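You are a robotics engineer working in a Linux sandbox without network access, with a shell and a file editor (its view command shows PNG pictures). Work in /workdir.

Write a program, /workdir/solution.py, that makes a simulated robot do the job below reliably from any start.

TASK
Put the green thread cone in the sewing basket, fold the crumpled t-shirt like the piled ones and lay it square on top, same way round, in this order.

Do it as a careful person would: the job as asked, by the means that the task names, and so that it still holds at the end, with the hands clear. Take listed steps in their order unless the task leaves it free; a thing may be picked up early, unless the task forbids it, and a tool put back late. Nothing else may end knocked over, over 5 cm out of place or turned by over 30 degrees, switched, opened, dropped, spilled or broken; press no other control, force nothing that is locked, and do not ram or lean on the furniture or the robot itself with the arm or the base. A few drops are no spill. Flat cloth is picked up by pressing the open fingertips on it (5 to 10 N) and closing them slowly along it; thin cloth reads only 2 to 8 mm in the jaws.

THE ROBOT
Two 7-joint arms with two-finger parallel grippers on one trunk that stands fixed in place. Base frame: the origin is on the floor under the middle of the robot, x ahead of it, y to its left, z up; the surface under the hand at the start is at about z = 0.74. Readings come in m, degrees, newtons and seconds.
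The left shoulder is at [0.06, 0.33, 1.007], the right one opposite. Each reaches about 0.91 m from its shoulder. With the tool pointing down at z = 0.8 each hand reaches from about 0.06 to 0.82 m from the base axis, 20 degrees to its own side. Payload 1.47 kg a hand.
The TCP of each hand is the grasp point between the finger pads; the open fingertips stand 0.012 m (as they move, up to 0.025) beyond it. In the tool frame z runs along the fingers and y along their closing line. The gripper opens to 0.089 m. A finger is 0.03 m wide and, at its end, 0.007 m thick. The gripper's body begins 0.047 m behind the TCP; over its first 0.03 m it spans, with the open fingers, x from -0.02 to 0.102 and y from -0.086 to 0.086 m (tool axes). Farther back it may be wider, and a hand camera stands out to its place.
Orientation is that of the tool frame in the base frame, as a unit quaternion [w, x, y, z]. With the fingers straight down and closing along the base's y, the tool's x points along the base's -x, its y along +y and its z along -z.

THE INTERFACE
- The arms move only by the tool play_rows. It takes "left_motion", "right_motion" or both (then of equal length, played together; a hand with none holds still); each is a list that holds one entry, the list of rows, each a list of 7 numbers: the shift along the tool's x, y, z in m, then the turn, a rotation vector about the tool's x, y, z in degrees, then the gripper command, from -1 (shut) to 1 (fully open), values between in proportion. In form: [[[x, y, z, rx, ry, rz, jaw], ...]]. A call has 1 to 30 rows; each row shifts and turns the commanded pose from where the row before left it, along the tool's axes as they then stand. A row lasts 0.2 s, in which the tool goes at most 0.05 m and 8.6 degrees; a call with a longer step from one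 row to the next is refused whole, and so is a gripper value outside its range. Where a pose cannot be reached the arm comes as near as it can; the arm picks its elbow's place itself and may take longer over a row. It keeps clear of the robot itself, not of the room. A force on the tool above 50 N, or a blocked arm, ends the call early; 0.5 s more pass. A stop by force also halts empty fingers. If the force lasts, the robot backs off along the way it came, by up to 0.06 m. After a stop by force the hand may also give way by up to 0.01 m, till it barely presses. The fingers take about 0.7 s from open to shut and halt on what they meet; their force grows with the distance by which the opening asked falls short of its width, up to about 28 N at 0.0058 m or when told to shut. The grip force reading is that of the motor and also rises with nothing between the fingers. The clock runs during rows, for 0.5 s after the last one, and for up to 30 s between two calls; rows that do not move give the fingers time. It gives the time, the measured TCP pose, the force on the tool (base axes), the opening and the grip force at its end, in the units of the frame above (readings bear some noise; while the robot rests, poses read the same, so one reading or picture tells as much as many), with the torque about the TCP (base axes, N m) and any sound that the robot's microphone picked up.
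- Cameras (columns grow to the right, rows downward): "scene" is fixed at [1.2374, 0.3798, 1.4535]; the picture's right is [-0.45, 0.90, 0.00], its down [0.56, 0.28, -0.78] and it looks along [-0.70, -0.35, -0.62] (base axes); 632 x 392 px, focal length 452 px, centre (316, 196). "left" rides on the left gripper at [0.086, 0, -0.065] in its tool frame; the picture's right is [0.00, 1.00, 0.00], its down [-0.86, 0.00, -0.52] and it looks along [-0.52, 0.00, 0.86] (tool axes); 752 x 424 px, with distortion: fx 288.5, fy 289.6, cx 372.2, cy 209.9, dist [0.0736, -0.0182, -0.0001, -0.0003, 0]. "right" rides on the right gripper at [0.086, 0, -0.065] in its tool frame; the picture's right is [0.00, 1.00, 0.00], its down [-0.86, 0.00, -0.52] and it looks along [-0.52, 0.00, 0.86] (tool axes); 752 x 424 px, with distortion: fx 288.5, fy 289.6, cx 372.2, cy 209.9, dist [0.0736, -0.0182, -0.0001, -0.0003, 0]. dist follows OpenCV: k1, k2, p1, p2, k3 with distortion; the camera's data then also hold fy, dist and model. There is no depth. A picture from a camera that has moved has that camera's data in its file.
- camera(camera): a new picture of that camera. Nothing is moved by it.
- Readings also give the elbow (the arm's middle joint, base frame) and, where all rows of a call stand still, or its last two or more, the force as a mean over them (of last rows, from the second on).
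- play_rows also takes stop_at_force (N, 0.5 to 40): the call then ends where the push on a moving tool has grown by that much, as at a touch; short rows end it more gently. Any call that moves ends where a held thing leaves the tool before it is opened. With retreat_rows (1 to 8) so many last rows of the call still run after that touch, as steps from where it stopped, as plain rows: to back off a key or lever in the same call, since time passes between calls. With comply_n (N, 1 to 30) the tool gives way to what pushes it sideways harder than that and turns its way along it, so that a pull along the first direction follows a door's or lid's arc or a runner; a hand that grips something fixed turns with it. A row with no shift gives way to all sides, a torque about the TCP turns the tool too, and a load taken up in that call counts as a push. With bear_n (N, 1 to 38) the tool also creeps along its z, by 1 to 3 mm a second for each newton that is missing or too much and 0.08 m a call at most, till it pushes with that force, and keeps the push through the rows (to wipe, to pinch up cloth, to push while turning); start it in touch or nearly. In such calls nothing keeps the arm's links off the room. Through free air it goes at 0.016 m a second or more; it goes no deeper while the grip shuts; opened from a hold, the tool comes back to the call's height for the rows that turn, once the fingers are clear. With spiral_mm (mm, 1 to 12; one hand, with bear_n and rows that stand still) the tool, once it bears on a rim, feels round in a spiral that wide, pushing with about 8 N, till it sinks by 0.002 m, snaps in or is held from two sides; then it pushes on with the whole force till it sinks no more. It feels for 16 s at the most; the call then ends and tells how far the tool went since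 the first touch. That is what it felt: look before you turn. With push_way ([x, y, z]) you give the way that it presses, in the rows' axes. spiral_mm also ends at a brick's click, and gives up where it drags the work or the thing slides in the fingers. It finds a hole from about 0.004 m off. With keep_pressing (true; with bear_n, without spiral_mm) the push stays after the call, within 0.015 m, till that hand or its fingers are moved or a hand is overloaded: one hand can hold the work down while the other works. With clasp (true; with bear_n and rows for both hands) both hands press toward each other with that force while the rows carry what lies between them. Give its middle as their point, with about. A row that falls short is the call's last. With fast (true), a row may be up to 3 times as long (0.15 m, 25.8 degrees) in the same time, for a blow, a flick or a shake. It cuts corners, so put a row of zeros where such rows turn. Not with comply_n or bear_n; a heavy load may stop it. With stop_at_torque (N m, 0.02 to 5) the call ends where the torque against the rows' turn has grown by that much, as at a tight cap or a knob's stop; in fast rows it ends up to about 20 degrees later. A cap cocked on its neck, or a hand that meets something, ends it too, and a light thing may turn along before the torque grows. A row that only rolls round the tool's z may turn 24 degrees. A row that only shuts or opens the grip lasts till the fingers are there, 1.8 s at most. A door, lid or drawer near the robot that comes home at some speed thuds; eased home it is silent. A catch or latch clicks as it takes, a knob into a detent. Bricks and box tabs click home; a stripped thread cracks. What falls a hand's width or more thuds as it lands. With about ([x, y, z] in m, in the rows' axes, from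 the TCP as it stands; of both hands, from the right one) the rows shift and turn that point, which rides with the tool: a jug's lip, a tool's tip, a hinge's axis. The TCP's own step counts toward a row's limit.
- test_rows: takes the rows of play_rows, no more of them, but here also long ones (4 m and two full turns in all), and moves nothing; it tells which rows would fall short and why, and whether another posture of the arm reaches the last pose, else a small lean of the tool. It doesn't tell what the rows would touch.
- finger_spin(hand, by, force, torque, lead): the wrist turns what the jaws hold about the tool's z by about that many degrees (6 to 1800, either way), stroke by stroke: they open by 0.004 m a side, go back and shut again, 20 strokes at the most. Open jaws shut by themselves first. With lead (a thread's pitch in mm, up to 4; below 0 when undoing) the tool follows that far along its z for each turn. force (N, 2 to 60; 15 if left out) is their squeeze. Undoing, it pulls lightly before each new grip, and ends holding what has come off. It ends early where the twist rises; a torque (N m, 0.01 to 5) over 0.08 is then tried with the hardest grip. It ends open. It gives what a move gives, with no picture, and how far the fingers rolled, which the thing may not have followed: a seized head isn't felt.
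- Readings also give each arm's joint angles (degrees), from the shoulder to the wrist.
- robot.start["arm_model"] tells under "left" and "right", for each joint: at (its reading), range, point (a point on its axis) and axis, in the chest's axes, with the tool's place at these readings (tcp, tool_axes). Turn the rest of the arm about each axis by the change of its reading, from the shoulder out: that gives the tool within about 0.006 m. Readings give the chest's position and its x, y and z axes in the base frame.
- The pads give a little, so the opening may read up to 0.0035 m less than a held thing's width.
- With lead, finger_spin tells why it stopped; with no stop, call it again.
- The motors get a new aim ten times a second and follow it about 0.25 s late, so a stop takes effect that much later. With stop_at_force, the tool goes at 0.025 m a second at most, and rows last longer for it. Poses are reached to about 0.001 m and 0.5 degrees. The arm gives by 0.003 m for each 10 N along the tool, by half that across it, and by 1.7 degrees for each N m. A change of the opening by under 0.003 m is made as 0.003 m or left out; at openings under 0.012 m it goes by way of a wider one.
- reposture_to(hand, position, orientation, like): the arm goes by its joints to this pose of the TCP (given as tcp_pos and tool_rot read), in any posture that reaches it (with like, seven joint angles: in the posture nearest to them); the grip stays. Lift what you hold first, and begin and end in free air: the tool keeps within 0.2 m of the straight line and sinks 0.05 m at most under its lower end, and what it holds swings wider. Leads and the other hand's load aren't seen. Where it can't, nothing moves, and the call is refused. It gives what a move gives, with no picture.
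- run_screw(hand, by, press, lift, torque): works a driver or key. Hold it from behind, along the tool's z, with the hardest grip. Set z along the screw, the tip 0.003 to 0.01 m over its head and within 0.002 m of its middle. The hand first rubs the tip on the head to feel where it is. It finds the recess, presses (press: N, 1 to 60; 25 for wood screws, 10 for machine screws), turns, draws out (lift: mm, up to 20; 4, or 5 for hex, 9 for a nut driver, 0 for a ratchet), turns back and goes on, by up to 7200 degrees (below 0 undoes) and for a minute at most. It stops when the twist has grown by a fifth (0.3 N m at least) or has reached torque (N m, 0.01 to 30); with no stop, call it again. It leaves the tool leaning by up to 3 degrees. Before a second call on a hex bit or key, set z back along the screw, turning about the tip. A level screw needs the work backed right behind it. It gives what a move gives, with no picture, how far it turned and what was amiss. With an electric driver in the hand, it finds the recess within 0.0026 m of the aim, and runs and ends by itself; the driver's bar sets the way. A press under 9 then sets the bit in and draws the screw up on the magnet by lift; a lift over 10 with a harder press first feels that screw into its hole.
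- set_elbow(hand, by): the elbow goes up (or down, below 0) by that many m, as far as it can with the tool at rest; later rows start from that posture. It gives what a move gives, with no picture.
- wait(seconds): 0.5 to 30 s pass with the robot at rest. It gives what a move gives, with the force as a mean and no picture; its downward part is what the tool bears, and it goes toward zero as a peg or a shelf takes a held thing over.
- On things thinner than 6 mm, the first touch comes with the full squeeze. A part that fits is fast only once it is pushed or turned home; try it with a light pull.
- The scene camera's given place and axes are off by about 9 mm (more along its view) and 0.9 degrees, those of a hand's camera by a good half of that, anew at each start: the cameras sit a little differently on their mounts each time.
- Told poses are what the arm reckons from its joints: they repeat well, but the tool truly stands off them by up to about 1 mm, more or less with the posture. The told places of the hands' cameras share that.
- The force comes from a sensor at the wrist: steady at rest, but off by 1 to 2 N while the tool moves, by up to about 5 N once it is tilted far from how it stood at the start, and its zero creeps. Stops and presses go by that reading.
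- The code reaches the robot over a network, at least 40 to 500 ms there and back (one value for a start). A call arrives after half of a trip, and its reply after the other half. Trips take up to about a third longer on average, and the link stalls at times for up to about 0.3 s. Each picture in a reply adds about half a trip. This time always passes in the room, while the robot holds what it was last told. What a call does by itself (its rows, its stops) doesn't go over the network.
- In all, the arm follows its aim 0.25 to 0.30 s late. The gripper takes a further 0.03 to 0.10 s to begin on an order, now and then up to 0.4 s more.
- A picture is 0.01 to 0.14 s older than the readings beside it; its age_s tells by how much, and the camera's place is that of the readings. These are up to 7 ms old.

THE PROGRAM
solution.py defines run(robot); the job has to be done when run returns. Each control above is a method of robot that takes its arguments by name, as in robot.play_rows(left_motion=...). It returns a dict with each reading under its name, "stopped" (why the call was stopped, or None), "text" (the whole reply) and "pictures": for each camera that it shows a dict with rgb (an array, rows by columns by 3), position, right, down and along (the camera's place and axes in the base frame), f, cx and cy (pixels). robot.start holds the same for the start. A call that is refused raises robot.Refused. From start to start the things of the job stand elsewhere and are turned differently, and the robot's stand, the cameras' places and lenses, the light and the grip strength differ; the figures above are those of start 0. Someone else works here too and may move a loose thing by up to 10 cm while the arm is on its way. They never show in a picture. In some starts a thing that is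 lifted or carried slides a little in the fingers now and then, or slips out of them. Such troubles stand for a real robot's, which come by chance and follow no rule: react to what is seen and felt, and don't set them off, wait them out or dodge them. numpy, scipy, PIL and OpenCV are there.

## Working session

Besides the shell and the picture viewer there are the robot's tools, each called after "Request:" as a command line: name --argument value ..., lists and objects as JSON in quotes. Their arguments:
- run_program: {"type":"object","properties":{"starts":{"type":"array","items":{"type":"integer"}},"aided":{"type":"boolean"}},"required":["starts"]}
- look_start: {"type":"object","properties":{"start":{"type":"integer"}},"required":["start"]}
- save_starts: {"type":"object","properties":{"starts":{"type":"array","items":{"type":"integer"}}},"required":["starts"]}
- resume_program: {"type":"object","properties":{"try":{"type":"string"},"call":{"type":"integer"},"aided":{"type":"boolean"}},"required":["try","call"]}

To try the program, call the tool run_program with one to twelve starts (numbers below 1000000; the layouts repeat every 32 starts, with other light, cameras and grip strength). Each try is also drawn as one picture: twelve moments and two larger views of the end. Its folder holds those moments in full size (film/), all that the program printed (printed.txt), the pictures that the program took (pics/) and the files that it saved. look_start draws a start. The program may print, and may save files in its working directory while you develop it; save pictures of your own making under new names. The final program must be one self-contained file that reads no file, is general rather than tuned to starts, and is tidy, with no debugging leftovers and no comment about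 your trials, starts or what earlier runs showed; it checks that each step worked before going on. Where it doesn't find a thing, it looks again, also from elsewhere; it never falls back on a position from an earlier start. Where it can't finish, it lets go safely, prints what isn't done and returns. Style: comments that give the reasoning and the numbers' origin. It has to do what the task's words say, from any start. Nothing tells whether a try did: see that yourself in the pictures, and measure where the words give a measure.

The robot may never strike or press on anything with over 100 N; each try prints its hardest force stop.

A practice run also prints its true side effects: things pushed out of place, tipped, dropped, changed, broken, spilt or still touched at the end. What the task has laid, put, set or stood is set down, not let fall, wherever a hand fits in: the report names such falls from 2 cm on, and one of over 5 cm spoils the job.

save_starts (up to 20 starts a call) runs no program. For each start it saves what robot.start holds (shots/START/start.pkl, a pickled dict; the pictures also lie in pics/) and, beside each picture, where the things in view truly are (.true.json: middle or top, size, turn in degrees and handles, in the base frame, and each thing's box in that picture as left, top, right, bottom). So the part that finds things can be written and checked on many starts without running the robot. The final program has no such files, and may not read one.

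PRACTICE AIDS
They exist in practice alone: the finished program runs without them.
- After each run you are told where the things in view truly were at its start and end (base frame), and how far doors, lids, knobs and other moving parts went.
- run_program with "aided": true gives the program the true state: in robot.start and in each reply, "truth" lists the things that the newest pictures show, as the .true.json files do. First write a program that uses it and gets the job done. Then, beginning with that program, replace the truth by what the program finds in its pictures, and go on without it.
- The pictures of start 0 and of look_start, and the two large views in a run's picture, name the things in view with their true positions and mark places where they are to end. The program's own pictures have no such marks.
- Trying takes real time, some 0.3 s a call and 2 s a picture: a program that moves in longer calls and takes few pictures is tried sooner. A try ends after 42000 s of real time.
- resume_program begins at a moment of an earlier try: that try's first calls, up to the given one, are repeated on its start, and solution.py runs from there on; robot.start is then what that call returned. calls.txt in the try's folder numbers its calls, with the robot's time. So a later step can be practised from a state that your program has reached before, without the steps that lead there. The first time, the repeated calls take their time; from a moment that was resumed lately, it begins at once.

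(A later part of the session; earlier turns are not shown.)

View /workdir/dev/v.png

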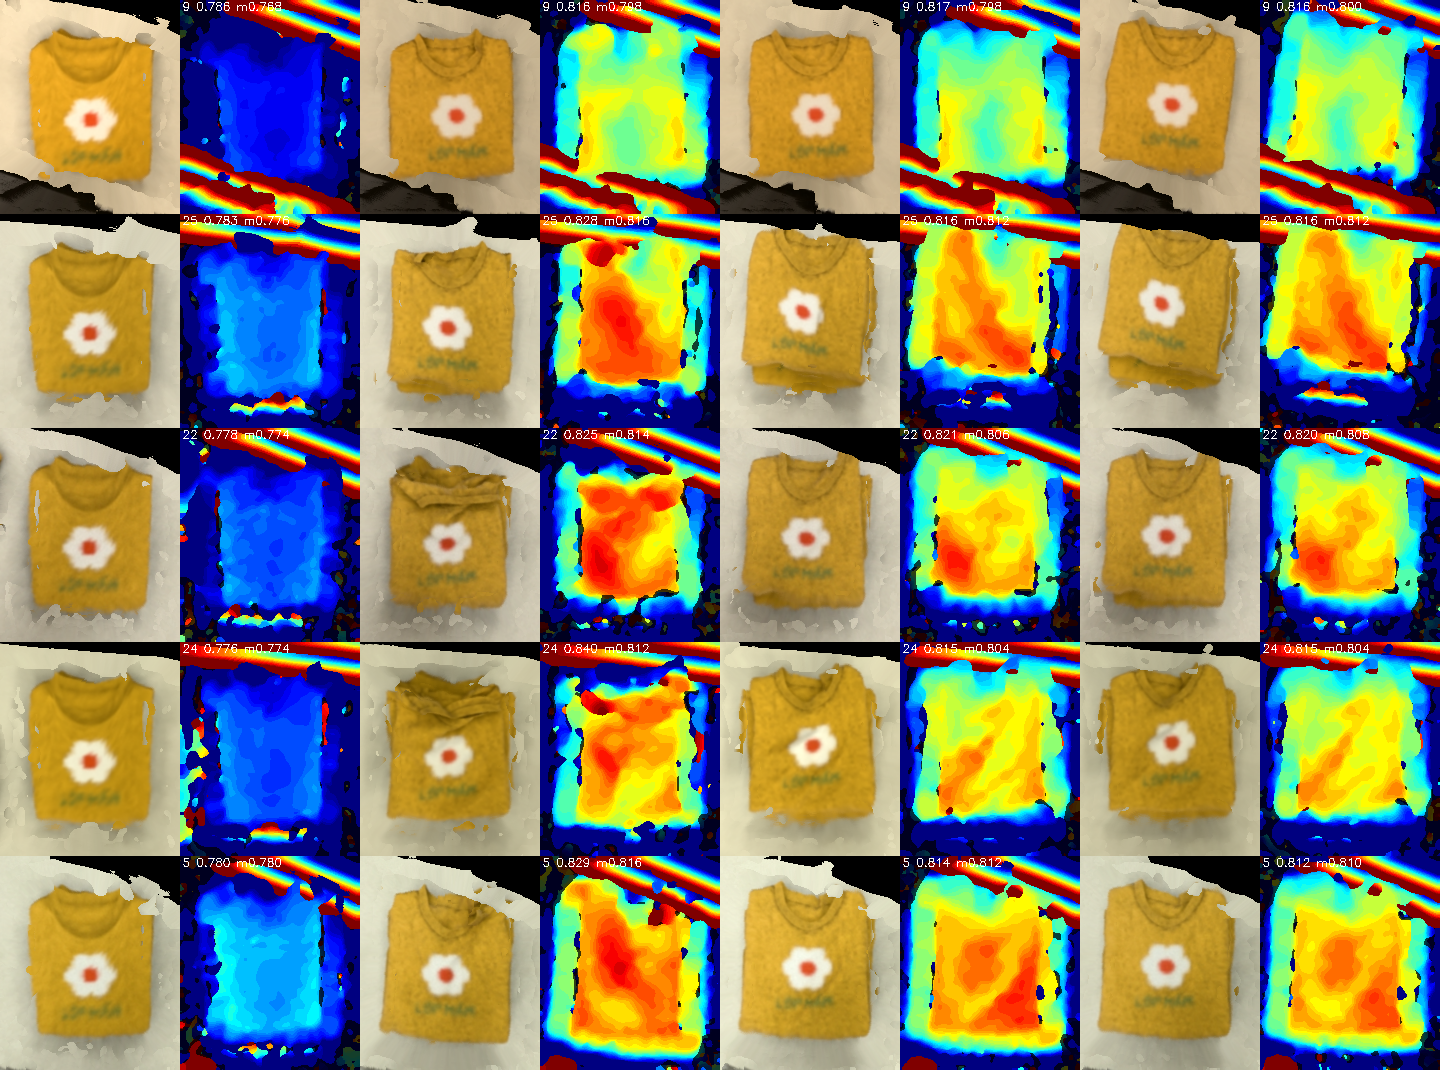

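```bash
cd /workdir; grep -n -B7 -A3 "TROUBLE" runs/027_start8/log.txt | grep -v " came " | cut -c1-290 | head -90
```

```text
142-147 play pinch:916 t=254.1 r=3 l[ 0.392 -0.126  0.788] F[-2.3  1.5 -2. ] w0.0400 j[ 26  44  49 108 -82  72 134] r[ 0.716 -0.14   0.789] F[0.5 0.3 0.1] w0.0400 j[ 26  56 -17  64  16  62  -7]
143-148 play press:908 t=256.3 r=21 l[ 0.392 -0.126  0.77 ] F[-2.1  1.9  1.6] w0.0400 j[ 27  46  47 107 -84  72 135] r[ 0.716 -0.141  0.767] F[0.  0.5 2.1] w0.0400 j[ 26  58 -16  65  16  60  -7]
144-149 play pinch:923 t=257.9 r=22 l[ 0.387 -0.111  0.77 ] F[-1.2  0.5  2.8] w0.0032 j[ 25  44  48 111 -84  70 136] r[ 0.711 -0.124  0.768] F[ 0.3 -0.9  3.2] w0.0027 j[ 27  58 -16  64  16  60  -6]
145-150 play fold:1512 t=264.8 r=87 l[ 0.37  -0.048  0.778] F[-2.7  1.1 -1.6] w0.0032 j[126  43 -65 140 -21   4 111] r[0.625 0.14  0.787] F[ 1.5 -1.2 -0.3] w0.0027 j[ 60  64 -27  58  -1  52  34]
146-151 play fold:1515 t=266.7 r=23 l[ 0.364 -0.029  0.779] F[-2.2  1.3 -1.8] w0.0200 j[129  43 -67 144 -21   2 111] r[0.62  0.158 0.787] F[ 1.1 -1.5 -0.5] w0.0200 j[ 62  65 -27  58  -1  50  36]
147-152 play release:940 t=268.5 r=14 l[ 0.331 -0.028  0.86 ] F[-2.5  1.1 -1.9] w0.0300 j[155  32 -90 148 -22  16 106] r[0.598 0.165 0.89 ] F[ 1.3 -1.4 -1.1] w0.0300 j[ 65  55 -30  59   0  59  33] 
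148-   !! left hand out of reach, approached as far as the arm can: row 5 (row 5: the arm would meet the other arm; short by 0.015 m and 0.0 degrees)
149:   TROUBLE an arm fell short of its goal move release fold
150-153 play let_go:955 t=269.9 r=1 l[ 0.331 -0.028  0.863] F[-2.6  0.9 -2. ] w0.0500 j[156  32 -91 148 -22  17 105] 
151-   !! left hand out of reach, approached as far as the arm can: row 3 (row 3: the arm would meet the other arm; short by 0.023 m and 0.0 degrees)
152:   TROUBLE an arm fell short of its goal move let_go pile_shirt
153-154 play let_go:955 t=271.5 r=1 r[0.598 0.166 0.913] F[ 0.6 -1.2 -0.4] w0.0500 j[ 65  54 -30  57   0  62  33]
154-155 repo let_go:956 t=274.6 r=2 r[ 0.42  -0.3    1.065] F[ 0.3 -0.2 -0.6] w0.0500 j[  4 -23   0 123   0  80  29]
155-156 play go_alone:802 t=275.8 r=1 l[ 0.33  -0.028  0.959] F[-2.3  1.3 -2.2] w0.0300 j[ 176   35 -113  144   -9   30   87]
--
160-   FIT score 0.52 hem 0 sleeves 0 area 0.080 angle 17 face_up None [ 0.355 -0.051]
161-   PAIR [33, 152] (85, [([6.0, -29.0, 101.0], [8.0, -30.0, 101.0]), ([0.0, -0.0, 98.0], [0.0, -0.0, 98.0])])
162-   PAIR [130, 10] (98, [([0.0, 0.0, 248.0], [0.0, 0.0, 248.0]), ([22.0, 33.0, 236.0], [22.0, 33.0, 236.0])])
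163-163 play pinch:916 t=291.6 r=10 l[0.761 0.066 0.789] F[-0.7 -0.8 -0.2] w0.0396 j[  3  64  21  58  12  48 -75] r[0.326 0.084 0.786] F[ 0.4 -0.4 -0.5] w0.0396 j[ 52  21   6 123  -4  37 142]
164-164 play press:908 t=293.0 r=11 l[0.761 0.066 0.772] F[-1.3 -0.6  3. ] w0.0396 j[  3  65  21  58  12  47 -76] r[0.327 0.085 0.768] F[ 0.2 -1.2  3.7] w0.0400 j[ 52  23   5 123  -4  34 142]
165-165 play pinch:923 t=294.8 r=28 l[0.76  0.064 0.772] F[-2.5 -0.8  4. ] w0.0000 j[  3  65  21  58  12  48 -76] r[0.328 0.085 0.769] F[ 1.5 -0.6  4.4] w0.0032 j[ 52  23   6 124  -4  33 142]
166:   TROUBLE a hand missed the cloth take g step
167-166 play let_go:955 t=297.6 r=38 l[0.759 0.066 0.912] F[-0.7 -0.8  0.2] w0.0300 j[  2  52  22  59  12  56 -71]
168-167 repo let_go:956 t=300.6 r=42 l[0.421 0.494 1.065] F[0.1 0.3 0.2] w0.0300 j[-22 -16  -2 117  -1  79   1]
169-168 play let_go:955 t=303.6 r=30 r[0.325 0.084 0.915] F[ 0.8 -0.4 -0.6] w0.0300 j[ 51   7   7 117  -1  56 140]
--
176-   PAIR [130, 10] (98, [([0.0, 0.0, 244.0], [0.0, 0.0, 244.0]), ([21.0, 34.0, 239.0], [21.0, 34.0, 239.0])])
177-175 play pinch:916 t=317.8 r=9 l[0.76  0.065 0.79 ] F[-1.  -0.6 -0.3] w0.0396 j[  3  62  21  61  13  46 -73] r[0.325 0.087 0.787] F[ 0.1 -0.4 -0.3] w0.0396 j[ 50  21   7 123  -4  37 146]
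178-176 play press:908 t=319.2 r=15 l[0.76  0.065 0.772] F[-0.9 -0.6  2.8] w0.0400 j[  3  64  21  61  13  44 -74] r[0.325 0.088 0.768] F[-0.4 -1.   3.8] w0.0396 j[ 51  23   7 123  -5  34 147]
179-177 play pinch:923 t=320.4 r=39 l[0.76  0.064 0.772] F[-2.1 -0.9  3.5] w0.0016 j[  3  64  21  61  13  44 -74] r[0.326 0.088 0.769] F[ 1.9 -0.4  4.2] w0.0040 j[ 51  23   7 123  -5  34 147]
180-   TAKE corners True [array([0.772, 0.068]), array([0.312, 0.094])]
181-178 play lift:1357 t=323.9 r=69 l[0.674 0.208 0.921] F[-0.2  0.2 -0.3] w0.0000 j[  6  32   4  81   6  66 -20] r[ 0.412 -0.065  0.92 ] F[ 0.  -0.1 -0.6] w0.0040 j[ 36  -4   0 130   1  52  72] 
182-   !! stopped in row 13 (left hand): the held thing left the tool; the commanded pose is now the measured one
183:   TROUBLE stopped in row 13 (left hand): the held thing left the tool; the commanded pose is now the measured one move through lift
184-179 play let_go:955 t=326.3 r=40 l[0.674 0.208 0.92 ] F[-0.1 -0.1  0.2] w0.0300 j[  6  32   4  81   6  66 -20]
185-180 repo let_go:956 t=328.3 r=32 l[0.42  0.494 1.065] F[-0.2  0.   0.5] w0.0300 j[-23 -16  -1 118   0  79   1]
186-181 play let_go:951 t=329.7 r=22 r[0.453 0.024 0.895] F[ 0.  -0.4 -0.5] w0.0040 j[ 39  15   3 110  -1  55  79]
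--
268-252 play press:908 t=484.7 r=14 l[ 0.394 -0.126  0.77 ] F[-1.3  0.8  1.5] w0.0400 j[ 20  42  45 108 -65  54 115] r[ 0.716 -0.094  0.77 ] F[-0.6 -1.2  2.7] w0.0396 j[ 31  52 -15  76  15  43  -1]
269-253 play pinch:923 t=486.3 r=25 l[ 0.39  -0.109  0.77 ] F[-1.1 -0.2  3.1] w0.0032 j[ 18  39  46 112 -65  51 116] r[ 0.712 -0.077  0.77 ] F[ 0.2 -1.7  3. ] w0.0040 j[ 32  53 -15  75  15  43   0]
270-254 play fold:1512 t=490.9 r=78 l[ 0.373 -0.035  0.778] F[-2.   0.1 -0.3] w0.0032 j[ 93  25 -47 148 -30 -20  98] r[0.67  0.081 0.789] F[ 0.7 -1.3  0.2] w0.0036 j[ 57  66 -31  58  -2  53  33]
271-255 play fold:1515 t=492.8 r=23 l[ 0.368 -0.016  0.778] F[-1.8  0.1 -1. ] w0.0204 j[ 94  24 -50 152 -29 -23  96] r[0.665 0.1   0.789] F[ 0.9 -1.7 -0.6] w0.0196 j[ 58  66 -31  57  -2  52  35]
272-256 play release:940 t=496.3 r=29 l[0.348 0.001 0.88 ] F[-1.8  0.2 -0.9] w0.0304 j[ 164   26 -102  152   70   12   13] r[0.643 0.111 0.89 ] F[ 0.8 -1.7 -0.8] w0.0296 j[ 62  56 -32  59  -3  60  33]
273-257 play go_alone:802 t=497.3 r=1 l[0.348 0.001 0.931] F[-1.3  0.2 -0.6] w0.0300 j[ 170   39 -114  151   63   27   20] 
274-   !! left hand out of reach, approached as far as the arm can: row 2 (row 2: the arm would meet the other arm; short by 0.03 m and 0.0 degrees)
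275:   TROUBLE an arm fell short of its goal move go go_alone
276-258 play let_go:955 t=498.7 r=1 l[0.347 0.002 0.931] F[-1.6  0.3 -0.9] w0.0500 j[ 170   39 -114  151   63   27   20]
277-259 repo let_go:956 t=503.9 r=4 l[0.42  0.495 1.065] F[-0.2  0.4  0.4] w0.0504 j[-24 -16  -1 118   0  79   0]
278-260 play let_go:955 t=506.5 r=2 r[0.643 0.112 0.911] F[ 0.8 -1.7 -0.9] w0.0496 j[ 61  55 -32  56  -4  63  32]
--
281-264 repo untwist:315 t=513.4 r=1 r[0.412 0.046 1.27 ] F[ 0.5 -1.6 -0.9] w0.0888 j[ 47  -4   7  80 -16  81  53]
283-   FIT score 0.49 hem 0 sleeves 0 area 0.079 angle -169 face_up None [0.765 0.047]
284-   PAIR [92, 144] (23, [([0.0, -0.0, 106.0], [4.0, -1.0, 106.0]), ([0.0, -0.0, 148.0], [0.0, -0.0, 148.0])])
285-267 play pinch:916 t=518.7 r=10 l[0.738 0.165 0.787] F[-0.2  0.6 -0.3] w0.0400 j[  6  60  16  56 -15  65 -54] r[ 0.366 -0.065  0.786] F[ 0.2 -0.1 -0.8] w0.0400 j[ 42   8  -1 142   0  30  72]
286-268 play press:908 t=520.1 r=11 l[0.737 0.165 0.768] F[-0.2  0.6  2.3] w0.0404 j[  6  62  15  56 -15  64 -54] r[ 0.367 -0.063  0.768] F[ 0.  -0.7  2.9] w0.0400 j[ 42  11  -1 142   0  26  72]
287-269 play pinch:923 t=521.3 r=15 l[0.737 0.164 0.768] F[-0.7 -0.4  2.1] w0.0000 j[  6  62  15  56 -15  64 -54] r[ 0.368 -0.062  0.769] F[1.6 1.  3.8] w0.0032 j[ 42  11  -1 142   0  27  72]
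288:   TROUBLE a hand missed the cloth take g step
289-270 play let_go:955 t=523.7 r=28 l[0.735 0.165 0.915] F[-0.9  0.6 -0.6] w0.0300 j[  5  48  17  57 -13  72 -54]
290-271 repo let_go:956 t=526.6 r=31 l[0.419 0.494 1.065] F[-0.2  0.5  0.3] w0.0300 j[-24 -16  -1 118   0  79   0]
291-272 play let_go:955 t=529.6 r=29 r[ 0.366 -0.065  0.916] F[ 0.3 -0.4 -0.8] w0.0304 j[ 41  -9   0 135   0  53  73]
--
294-276 repo untwist:315 t=537.4 r=1 r[0.412 0.047 1.27 ] F[ 0.4 -1.8 -0.6] w0.0888 j[ 48  -4   6  80 -16  81  53]
296-   FIT score 0.49 hem 0 sleeves 0 area 0.077 angle -167 face_up None [0.762 0.048]
297-   PAIR [96, 141] (23, [([0.0, -0.0, 110.0], [2.0, -0.0, 110.0]), ([0.0, -0.0, 142.0], [0.0, -0.0, 142.0])])
298-279 play pinch:916 t=542.5 r=8 l[0.732 0.166 0.788] F[ 0.   0.3 -0.1] w0.0400 j[  5  58  16  60 -15  64 -49] r[ 0.364 -0.068  0.786] F[ 0.  -0.2 -0.8] w0.0400 j[ 42   7  -1 143   0  30  78]
299-280 play press:908 t=543.9 r=10 l[0.732 0.167 0.769] F[-0.5  0.3  2.5] w0.0400 j[  5  60  16  60 -15  62 -49] r[ 0.365 -0.067  0.768] F[ 0.1 -0.1  4.1] w0.0404 j[ 41  10  -1 143   0  26  78]
300-281 play pinch:923 t=545.1 r=14 l[0.732 0.166 0.768] F[-0.2  0.   1.9] w0.0000 j[  5  60  16  60 -15  62 -49] r[ 0.366 -0.066  0.769] F[1.4 0.6 4.5] w0.0032 j[ 41  10   0 143   0  26  78]
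301:   TROUBLE a hand missed the cloth take g step
302-282 play let_go:955 t=548.1 r=36 l[0.731 0.167 0.914] F[-0.3  0.5  0.1] w0.0300 j[  5  50  17  54 -13  76 -50]
303-283 repo let_go:956 t=551.0 r=30 l[0.421 0.494 1.065] F[0.3 0.4 0.1] w0.0300 j[-24 -16   0 118   0  78   0]
304-284 play let_go:955 t=554.1 r=22 r[ 0.364 -0.068  0.914] F[ 0.3  0.  -0.2] w0.0304 j[ 40  -9   0 136   0  53  78]
--
311-291 play pinch:916 t=566.7 r=9 l[0.727 0.166 0.788] F[0.1 0.4 0.2] w0.0396 j[  5  57  16  62 -15  63 -51] r[ 0.365 -0.068  0.787] F[ 0.4 -0.7 -0.5] w0.0396 j[ 41   7   0 143   0  30  73]
312-292 play press:908 t=568.1 r=8 l[0.728 0.166 0.769] F[-0.7  0.6  3.1] w0.0400 j[  5  59  16  62 -16  61 -51] r[ 0.365 -0.068  0.768] F[-0.4 -0.6  3.1] w0.0396 j[ 41  10   0 143   1  26  73]
313-293 play pinch:923 t=569.3 r=12 l[0.727 0.165 0.769] F[-1.2 -0.3  3.1] w0.0012 j[  5  59  16  62 -15  61 -51] r[ 0.366 -0.067  0.769] F[0.4 0.7 4. ] w0.0032 j[ 41  10   0 143   0  27  74]
314-   TAKE corners True [array([0.74, 0.17]), array([ 0.357, -0.08 ])]
315-294 play lift:1357 t=572.4 r=33 l[0.661 0.212 0.925] F[ 0.2  0.  -0.1] w0.0008 j[ -2  32  16  81  -6  69 -35] r[ 0.432 -0.115  0.924] F[ 0.5 -0.1 -0.8] w0.0032 j[ 36  -7  -6 132   1  52  40]
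316-295 play lay:1377 t=574.5 r=22 l[0.486 0.313 1.114] F[-0.4  0.2  0.5] w0.0000 j[-10 -10  10 103   5  86 -19] r[ 0.462 -0.079  1.113] F[ 0.2 -0.5 -0.7] w0.0032 j[37 -2 -6 95  2 85 10] 
317-   !! stopped in row 7 (left hand): the held thing left the tool; the commanded pose is now the measured one
318:   TROUBLE stopped in row 7 (left hand): the held thing left the tool; the commanded pose is now the measured one move through lay
319-296 play let_go:955 t=576.1 r=14 l[0.486 0.313 1.114] F[0.2 0.3 0.3] w0.0300 j[-10 -10  10 103   5  87 -19]
320-297 repo let_go:956 t=577.4 r=11 l[0.42  0.495 1.065] F[-0.2  0.1  0. ] w0.0300 j[-23 -16  -1 118   0  78   1]
321-298 play let_go:951 t=580.0 r=25 r[0.463 0.024 0.896] F[ 0.2 -0.2 -0.4] w0.0032 j[ 41  16   0 108   0  55  21]
```

```bash
cd /workdir; python3 dev/seq.py 027 8 -w 1 -m 7 -s 0.68 -n 'run|change|fold|pack'; sed -n '/BAND/,/PLACES/p' runs/027_start2/log.txt | grep -v " came " | cut -c1-250 | head -50
```

```text
   BAND [0.377 0.001] 14.0 length 0.436 width 0.186 bulge 0.007
   PAIR [123, 174] (66, [([5.0, 1.0, 254.0], [-20.0, -7.0, 254.0]), ([3.0, 11.0, 104.0], [-6.0, 15.0, 104.0])])
280 play pinch:916 t=500.2 r=11 l[0.363 0.076 0.788] F[ 0.3 -0.2 -0.6] w0.0396 j[-22  10  61 146 -28  29 137] r[ 0.395 -0.062  0.79 ] F[ 0.  -0.4 -0.1] w0.0400 j[ 32   8   6 145  19  20  96]
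281 play press:908 t=501.7 r=14 l[0.363 0.076 0.768] F[0.6 0.1 0.4] w0.0396 j[-16  15  53 145 -38  27 144] r[ 0.396 -0.062  0.77 ] F[-0.4 -0.2  0.5] w0.0400 j[ 31  11   7 144  20  16  95]
282 play pinch:923 t=504.2 r=32 l[0.377 0.071 0.767] F[ 0.2  0.  -0.5] w0.0000 j[ -6  14  45 144 -54  26 160] r[ 0.41  -0.058  0.768] F[-0.7 -0.8  3.5] w0.0033 j[ 32  13   8 148  22   3  93]
283 play release:940 t=506.2 r=18 l[0.365 0.067 0.876] F[ 0.5  0.1 -0.8] w0.0299 j[ -4 -14  50 146  -2  36 120] r[ 0.4   -0.069  0.875] F[-0.2 -0.6 -0.1] w0.0299 j[ 33  -9   4 149  11  23 104]
284 play go_alone:802 t=507.4 r=1 l[0.365 0.068 0.964] F[ 0.1  0.3 -0.5] w0.0299 j[  1 -25  42 138   6  52 112]
285 repo go_alone:802 t=510.5 r=2 l[0.42  0.483 1.065] F[ 0.1 -0.2 -0.5] w0.0299 j[-22 -17  -1 118   0  79   2]
287 play go_alone:802 t=514.0 r=2 l[0.42  0.483 1.065] F[-0.4 -0.4 -0.5] w0.0889 j[-22 -17  -1 118   0  79   2] r[0.474 0.006 1.239] F[ 0.  -0.6  0.1] w0.0889 j[ 40  -1   5  80 -14  79  45]
   BAND [0.382 0.002] 14.1 length 0.432 width 0.186 bulge 0.007
   PAIR [126, 174] (59, [([5.0, -9.0, 269.0], [-23.0, -17.0, 269.0]), ([5.0, 1.0, 104.0], [-3.0, 5.0, 104.0])])
290 play pinch:916 t=520.0 r=10 l[0.372 0.072 0.789] F[ 0.1 -0.1 -0.7] w0.0396 j[-24   8  59 150 -10  16 134] r[ 0.406 -0.061  0.788] F[ 0.  -0.4 -0.1] w0.0396 j[ 36  10   2 140  -6  25 119]
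291 play press:908 t=521.5 r=10 l[0.372 0.072 0.769] F[ 0.1  0.3 -0.4] w0.0400 j[-14  13  48 150 -21  13 142] r[ 0.406 -0.061  0.768] F[ 0.2 -0.1  0.4] w0.0396 j[ 36  14   2 140  -7  21 120]
292 play pinch:923 t=523.1 r=19 l[0.386 0.071 0.768] F[-0.8 -0.3  1.6] w0.0000 j[  6  11  26 149 -47   9 166] r[ 0.421 -0.057  0.767] F[-1.  -1.2  5. ] w0.0040 j[ 43  14  -7 143 -20  11 132]
293 play release:940 t=526.8 r=29 l[0.376 0.077 0.875] F[ 0.   0.1 -0.2] w0.0299 j[  4 -15  37 152  12  27 120] r[ 0.409 -0.061  0.874] F[ 0.3 -0.3 -0.1] w0.0299 j[ 43  -5  -4 143 -12  30 125]
294 play go_alone:802 t=528.0 r=1 l[0.376 0.077 0.964] F[-0.1 -0.4 -0.2] w0.0299 j[  6 -26  32 144  15  45 117]
295 repo go_alone:802 t=531.9 r=3 l[0.42  0.482 1.065] F[ 0.3 -0.3 -0.5] w0.0299 j[-22 -17  -1 118   0  79   2]
297 play go_alone:802 t=535.4 r=2 l[0.42  0.482 1.065] F[-0.1 -0.1 -0.7] w0.0889 j[-22 -17  -1 118   0  79   3] r[0.475 0.006 1.241] F[ 0.2 -0.5 -0.1] w0.0889 j[ 47   0  -2  80 -14  80  45]
   BAND [0.385 0.003] 14.0 length 0.429 width 0.188 bulge 0.006
   PAIR [126, 177] (58, [([5.0, -9.0, 269.0], [-24.0, -16.0, 269.0]), ([5.0, 1.0, 104.0], [-5.0, 5.0, 104.0])])
300 play pinch:916 t=541.3 r=10 l[0.381 0.076 0.789] F[-0.1  0.  -0.7] w0.0400 j[-21   9  56 150 -10  17 132] r[ 0.416 -0.06   0.788] F[ 0.1 -0.2 -0.1] w0.0405 j[ 43  12  -5 138  -3  25 116]
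301 play press:908 t=542.8 r=13 l[0.381 0.076 0.768] F[-0.1  0.   0.3] w0.0400 j[-13  13  46 149 -20  13 140] r[ 0.416 -0.059  0.768] F[ 0.  -0.1  0.6] w0.0405 j[ 43  15  -5 138  -2  22 116]
302 play pinch:923 t=544.4 r=25 l[0.396 0.075 0.768] F[-0.7  0.1  2.3] w0.0044 j[  7  12  24 148 -46   8 163] r[ 0.429 -0.055  0.768] F[-0.4 -0.9  3.6] w0.0044 j[ 49  15 -12 142 -13  11 126]
303 play fold:1512 t=551.0 r=110 l[0.619 0.132 0.788] F[ 0.  -0.8 -0.5] w0.0040 j[-11  60  39  67 -11  80 110] r[ 0.647 -0.004  0.79 ] F[ 0.  -0.1 -0.3] w0.0040 j[31 60 -8 54 14 74 98]
304 play fold:1515 t=553.7 r=41 l[0.639 0.136 0.789] F[-0.1 -0.4 -0.6] w0.0200 j[ -8  65  37  57 -11  85 109] r[0.665 0.    0.791] F[ 0.1 -0.3 -0.3] w0.0200 j[30 60 -8 54 14 69 97]
305 play release:940 t=556.8 r=17 l[0.657 0.15  0.894] F[ 0.  -0.3 -0.6] w0.0299 j[-11  56  41  55 -10  90 109] r[ 0.668 -0.005  0.9  ] F[ 0.2 -0.2 -0.3] w0.0299 j[30 50 -8 56 14 74 97]
306 play go_alone:802 t=557.8 r=1 l[0.655 0.151 0.962] F[ 0.5 -0.3 -1.6] w0.0299 j[-13  50  42  56  -8  91 110]
307 repo go_alone:802 t=560.8 r=3 l[0.42  0.482 1.066] F[ 0.2 -0.2 -0.9] w0.0299 j[-23 -17   0 118   0  79   2]
309 play go_alone:802 t=564.2 r=2 l[0.42  0.482 1.065] F[-0.1 -0.2 -0.5] w0.0889 j[-23 -17   0 118   0  79   2] r[0.53  0.054 1.102] F[ 0.  -0.2 -0.1] w0.0889 j[ 44  15   0  80 -13  72  46]
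   BAND [0.47  0.027] 10.9 length 0.242 width 0.190 bulge 0.005
312 play go_alone:802 t=568.2 r=2 l[0.42  0.482 1.065] F[ 0.  -0.4 -0.5] w0.0889 j[-23 -17   0 118   0  79   2] r[ 0.537 -0.295  1.102] F[-0.1 -0.3 -0.2] w0.0889 j[ 25 -15 -18 115  -8  61  10]
   PILE [ 0.595 -0.295] -17.6 0.219 0.183
   PLACES [ 0.595 -0.295] -18 -> [ 0.598 -0.235] -9 [0.57  0.026] awk 0.04
   BAND [0.69  0.037] -175.9 length 0.241 width 0.193 bulge 0.003
348 play take:1775 t=632.7 r=3 l[0.476 0.101 0.796] F[-0.3 -0.1 -0.4] w0.0889 j[ 12  14  16 135  -4  24 -55] r[ 0.486 -0.058  0.798] F[ 0.3 -0.4  0.2] w0.0884 j[ 31  18   1 128   5  26 114]
349 play press:908 t=634.9 r=18 l[0.476 0.102 0.759] F[ 0.4 -0.1  2.2] w0.0889 j[ 14  20  14 135  -8  18 -53] r[ 0.487 -0.057  0.758] F[-0.5 -1.   2.4] w0.0889 j[ 31  23   1 128   5  21 113]
350 play take:1778 t=638.1 r=57 l[0.511 0.103 0.771] F[-0.3 -1.4  4.5] w0.0077 j[ 21  20   5 134 -17  11 -45] r[ 0.521 -0.055  0.77 ] F[-0.5  0.1  2.3] w0.0079 j[ 35  24  -4 127   1  13 116]
351 play take:1779 t=639.6 r=30 l[0.532 0.105 0.836] F[ 0.1 -0.6 -0.7] w0.0068 j[ 14  14  12 128  -8  25 -54] r[ 0.543 -0.053  0.836] F[-0.2  0.  -0.3] w0.0073 j[ 33  19  -3 120   2  28 114]
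   HELD True [0.0068, 0.0073]
352 play lay:1794 t=644.9 r=74 l[ 0.456 -0.139  0.995] F[ 0.  -0.8 -0.7] w0.0068 j[ 31  26  22  81  -6  70 -42] r[ 0.441 -0.299  0.995] F[ 0.1  0.2 -0.2] w0.0073 j[ 14 -18 -12 131   3  67  97]
353 play lay:1800 t=649.7 r=83 l[ 0.642 -0.15   0.828] F[ 0.8 -0.4  0.9] w0.0068 j[ 25  60  22  57  -5  51 -59] r[ 0.635 -0.316  0.827] F[0.5 0.4 0.4] w0.0073 j[  7  41 -12  81  15  74  86]
354 play lay:1804 t=652.4 r=41 l[ 0.693 -0.158  0.827] F[-0.3  0.1 -0.6] w0.0343 j[ 31  62  12  55 -14  38 -52] r[ 0.684 -0.321  0.822] F[-0.4 -0.3  0.1] w0.0348 j[ 10  34 -12  98  18  42  83]
355 play release:940 t=654.4 r=19 l[ 0.676 -0.144  0.932] F[-0.2  0.2 -0.7] w0.0297 j[ 29  49  14  62 -13  45 -52] r[ 0.677 -0.326  0.932] F[ 0.2  0.2 -0.2] w0.0297 j[ 10  24 -14  94  14  55  86]
357 play go_alone:802 t=659.8 r=4 l[0.42  0.482 1.066] F[-0.2 -0.5 -0.9] w0.0889 j[-12 -17 -10 118  -3  79   5] r[ 0.537 -0.134  1.071] F[ 0.  -0.4 -0.5] w0.0889 j[ 24  -6   1 111  -9  58  29]
360 play go_alone:802 t=661.8 r=1 l[0.42  0.482 1.066] F[-0.1 -0.7 -0.5] w0.0889 j[-12 -17 -10 118  -3  79   5] r[ 0.537 -0.233  1.072] F[ 0.1 -0.5 -0.1] w0.0889 j[ 20 -12  -6 118  -6  57  16]
363 play go_alone:802 t=663.9 r=1 l[0.42  0.482 1.066] F[ 0.2 -0.5 -0.5] w0.0889 j[-12 -17 -10 118  -3  79   5] r[ 0.538 -0.333  1.072] F[-0.3 -0.2 -0.2] w0.0889 j[ 18 -15 -16 120  -6  56   4]
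366 play go_alone:802 t=667.8 r=6 l[0.42  0.482 1.066] F[ 0.4  0.  -1. ] w0.0889 j[-12 -17 -10 118  -3  79   5] r[ 0.614 -0.199  0.837] F[-0.1 -0.1 -0.1] w0.0123 j[ 22  28 -10 103   6  50  85]
367 play touch:1814 t=669.6 r=19 r[ 0.614 -0.199  0.82 ] F[-0.2 -0.4  2.6] w0.0123 j[ 22  29 -10 103   6  48  84] 
   !! stopped in row 2 (right hand): the force on the tool changed by as much as was asked; the commanded pose now lies on the row's line, as far along as the tool got
   TOUCH [ 6.146000e-01 -1.990000e-01  7.954000e-01  1.607000e-01  2.070000e-02
```

View /workdir/dev/v.png

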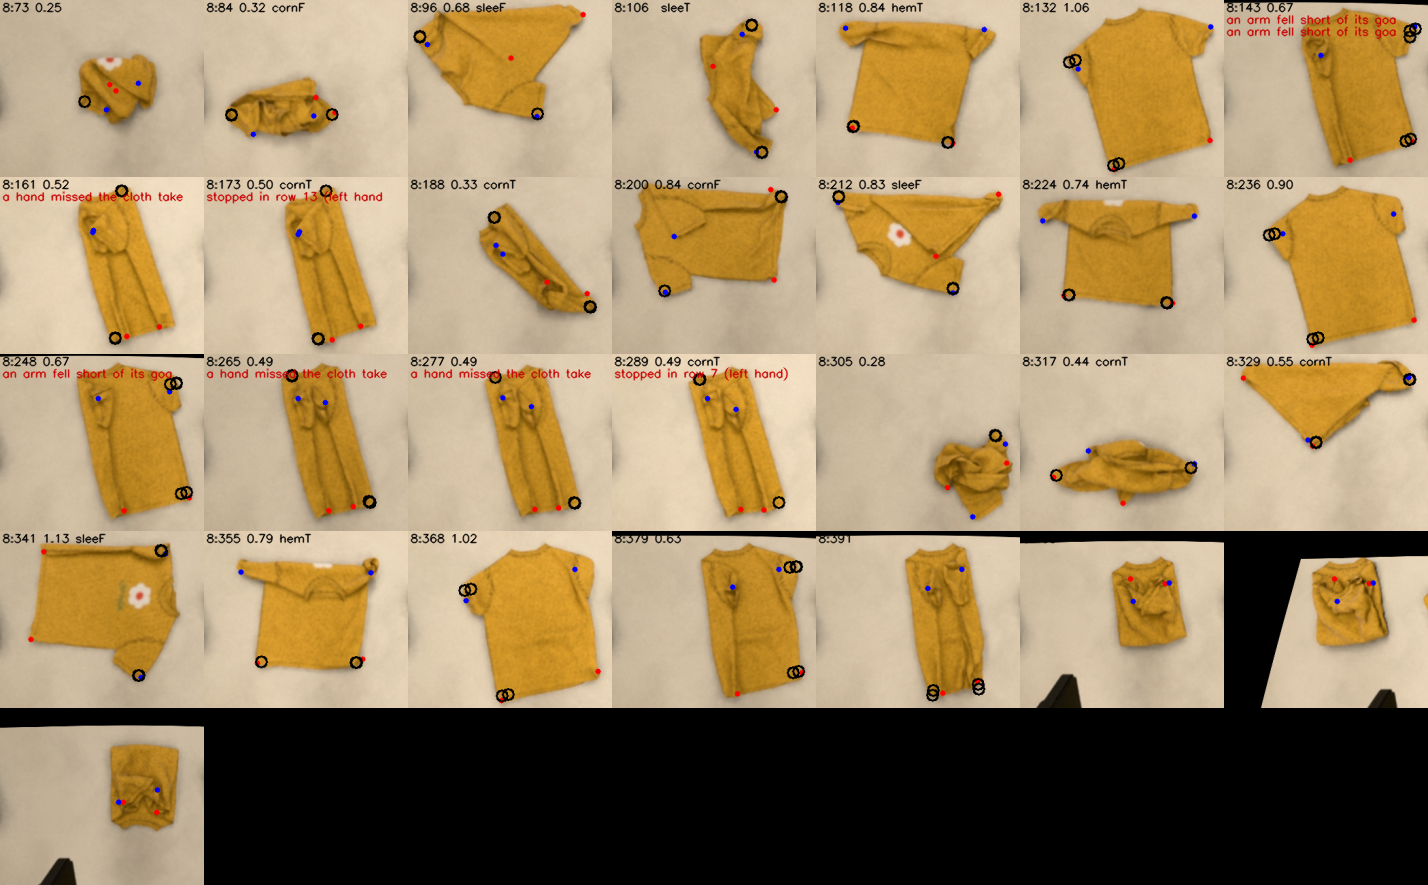

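```bash
cd /workdir; ls; wc -l src/*.py dev/aid.py dev/variants.py; cat dev/build.sh; cat dev/variants.py
```

```text
dev
pics
runs
shots
solution.py
src
start0
   330 src/a_core.py
   174 src/b_see.py
   225 src/c_shirt.py
   371 src/d_bench.py
   127 src/e_cone.py
   231 src/f_spread.py
   127 src/g_fold.py
   334 src/h_stack.py
    79 dev/aid.py
    23 dev/variants.py
  2021 total
cd /workdir && cat src/[a-h]_*.py dev/aid.py dev/variants.py $1 > solution.py
VARIANTS = {}
for n in (15, 26, 12, 2, 18, 9): VARIANTS[n] = dict(SHORT=0.044, BITE=0.078)
for n in (14, 8, 25): VARIANTS[n] = dict(SHORT=0.034, BITE=0.068)
for n in (22, 24, 5): VARIANTS[n] = dict(SHORT=0.054, BITE=0.088)
LIMIT[0] = 860
def _after_take(s, r, p):
    log('   HELD', r, [s.arms.width(h) for h in HANDS])
_wrap(Stacker, 'take', _after_take)
def stereo(s):
    for dy in (0.1, 0.0, -0.1):
        try: s.bench.look("right", s.bench.pile.centre + (0, dy), 0.42)
        except Trouble: pass
def _felt(s, r):
    log('   FELT %.4f level %.4f' % (s.bench.pile_top, s.bench.pile_level)); s.bench.pile_top = 0.782; stereo(s)
_wrap(Stacker, 'feel_pile', _felt)
_wrap(Stacker, 'touch', lambda s, r, f: log('   TOUCH', r.round(4)))
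_wrap(Stacker, 'lay', lambda s, r, p: stereo(s))
_smooth = Stacker.smooth
def smooth2(s):
    _smooth(s); stereo(s); _smooth(s, 0.06, 0); stereo(s)
Stacker.smooth = smooth2
_well = Stacker.lies_well
Stacker.lies_well = lambda s: _well(s) or True
```

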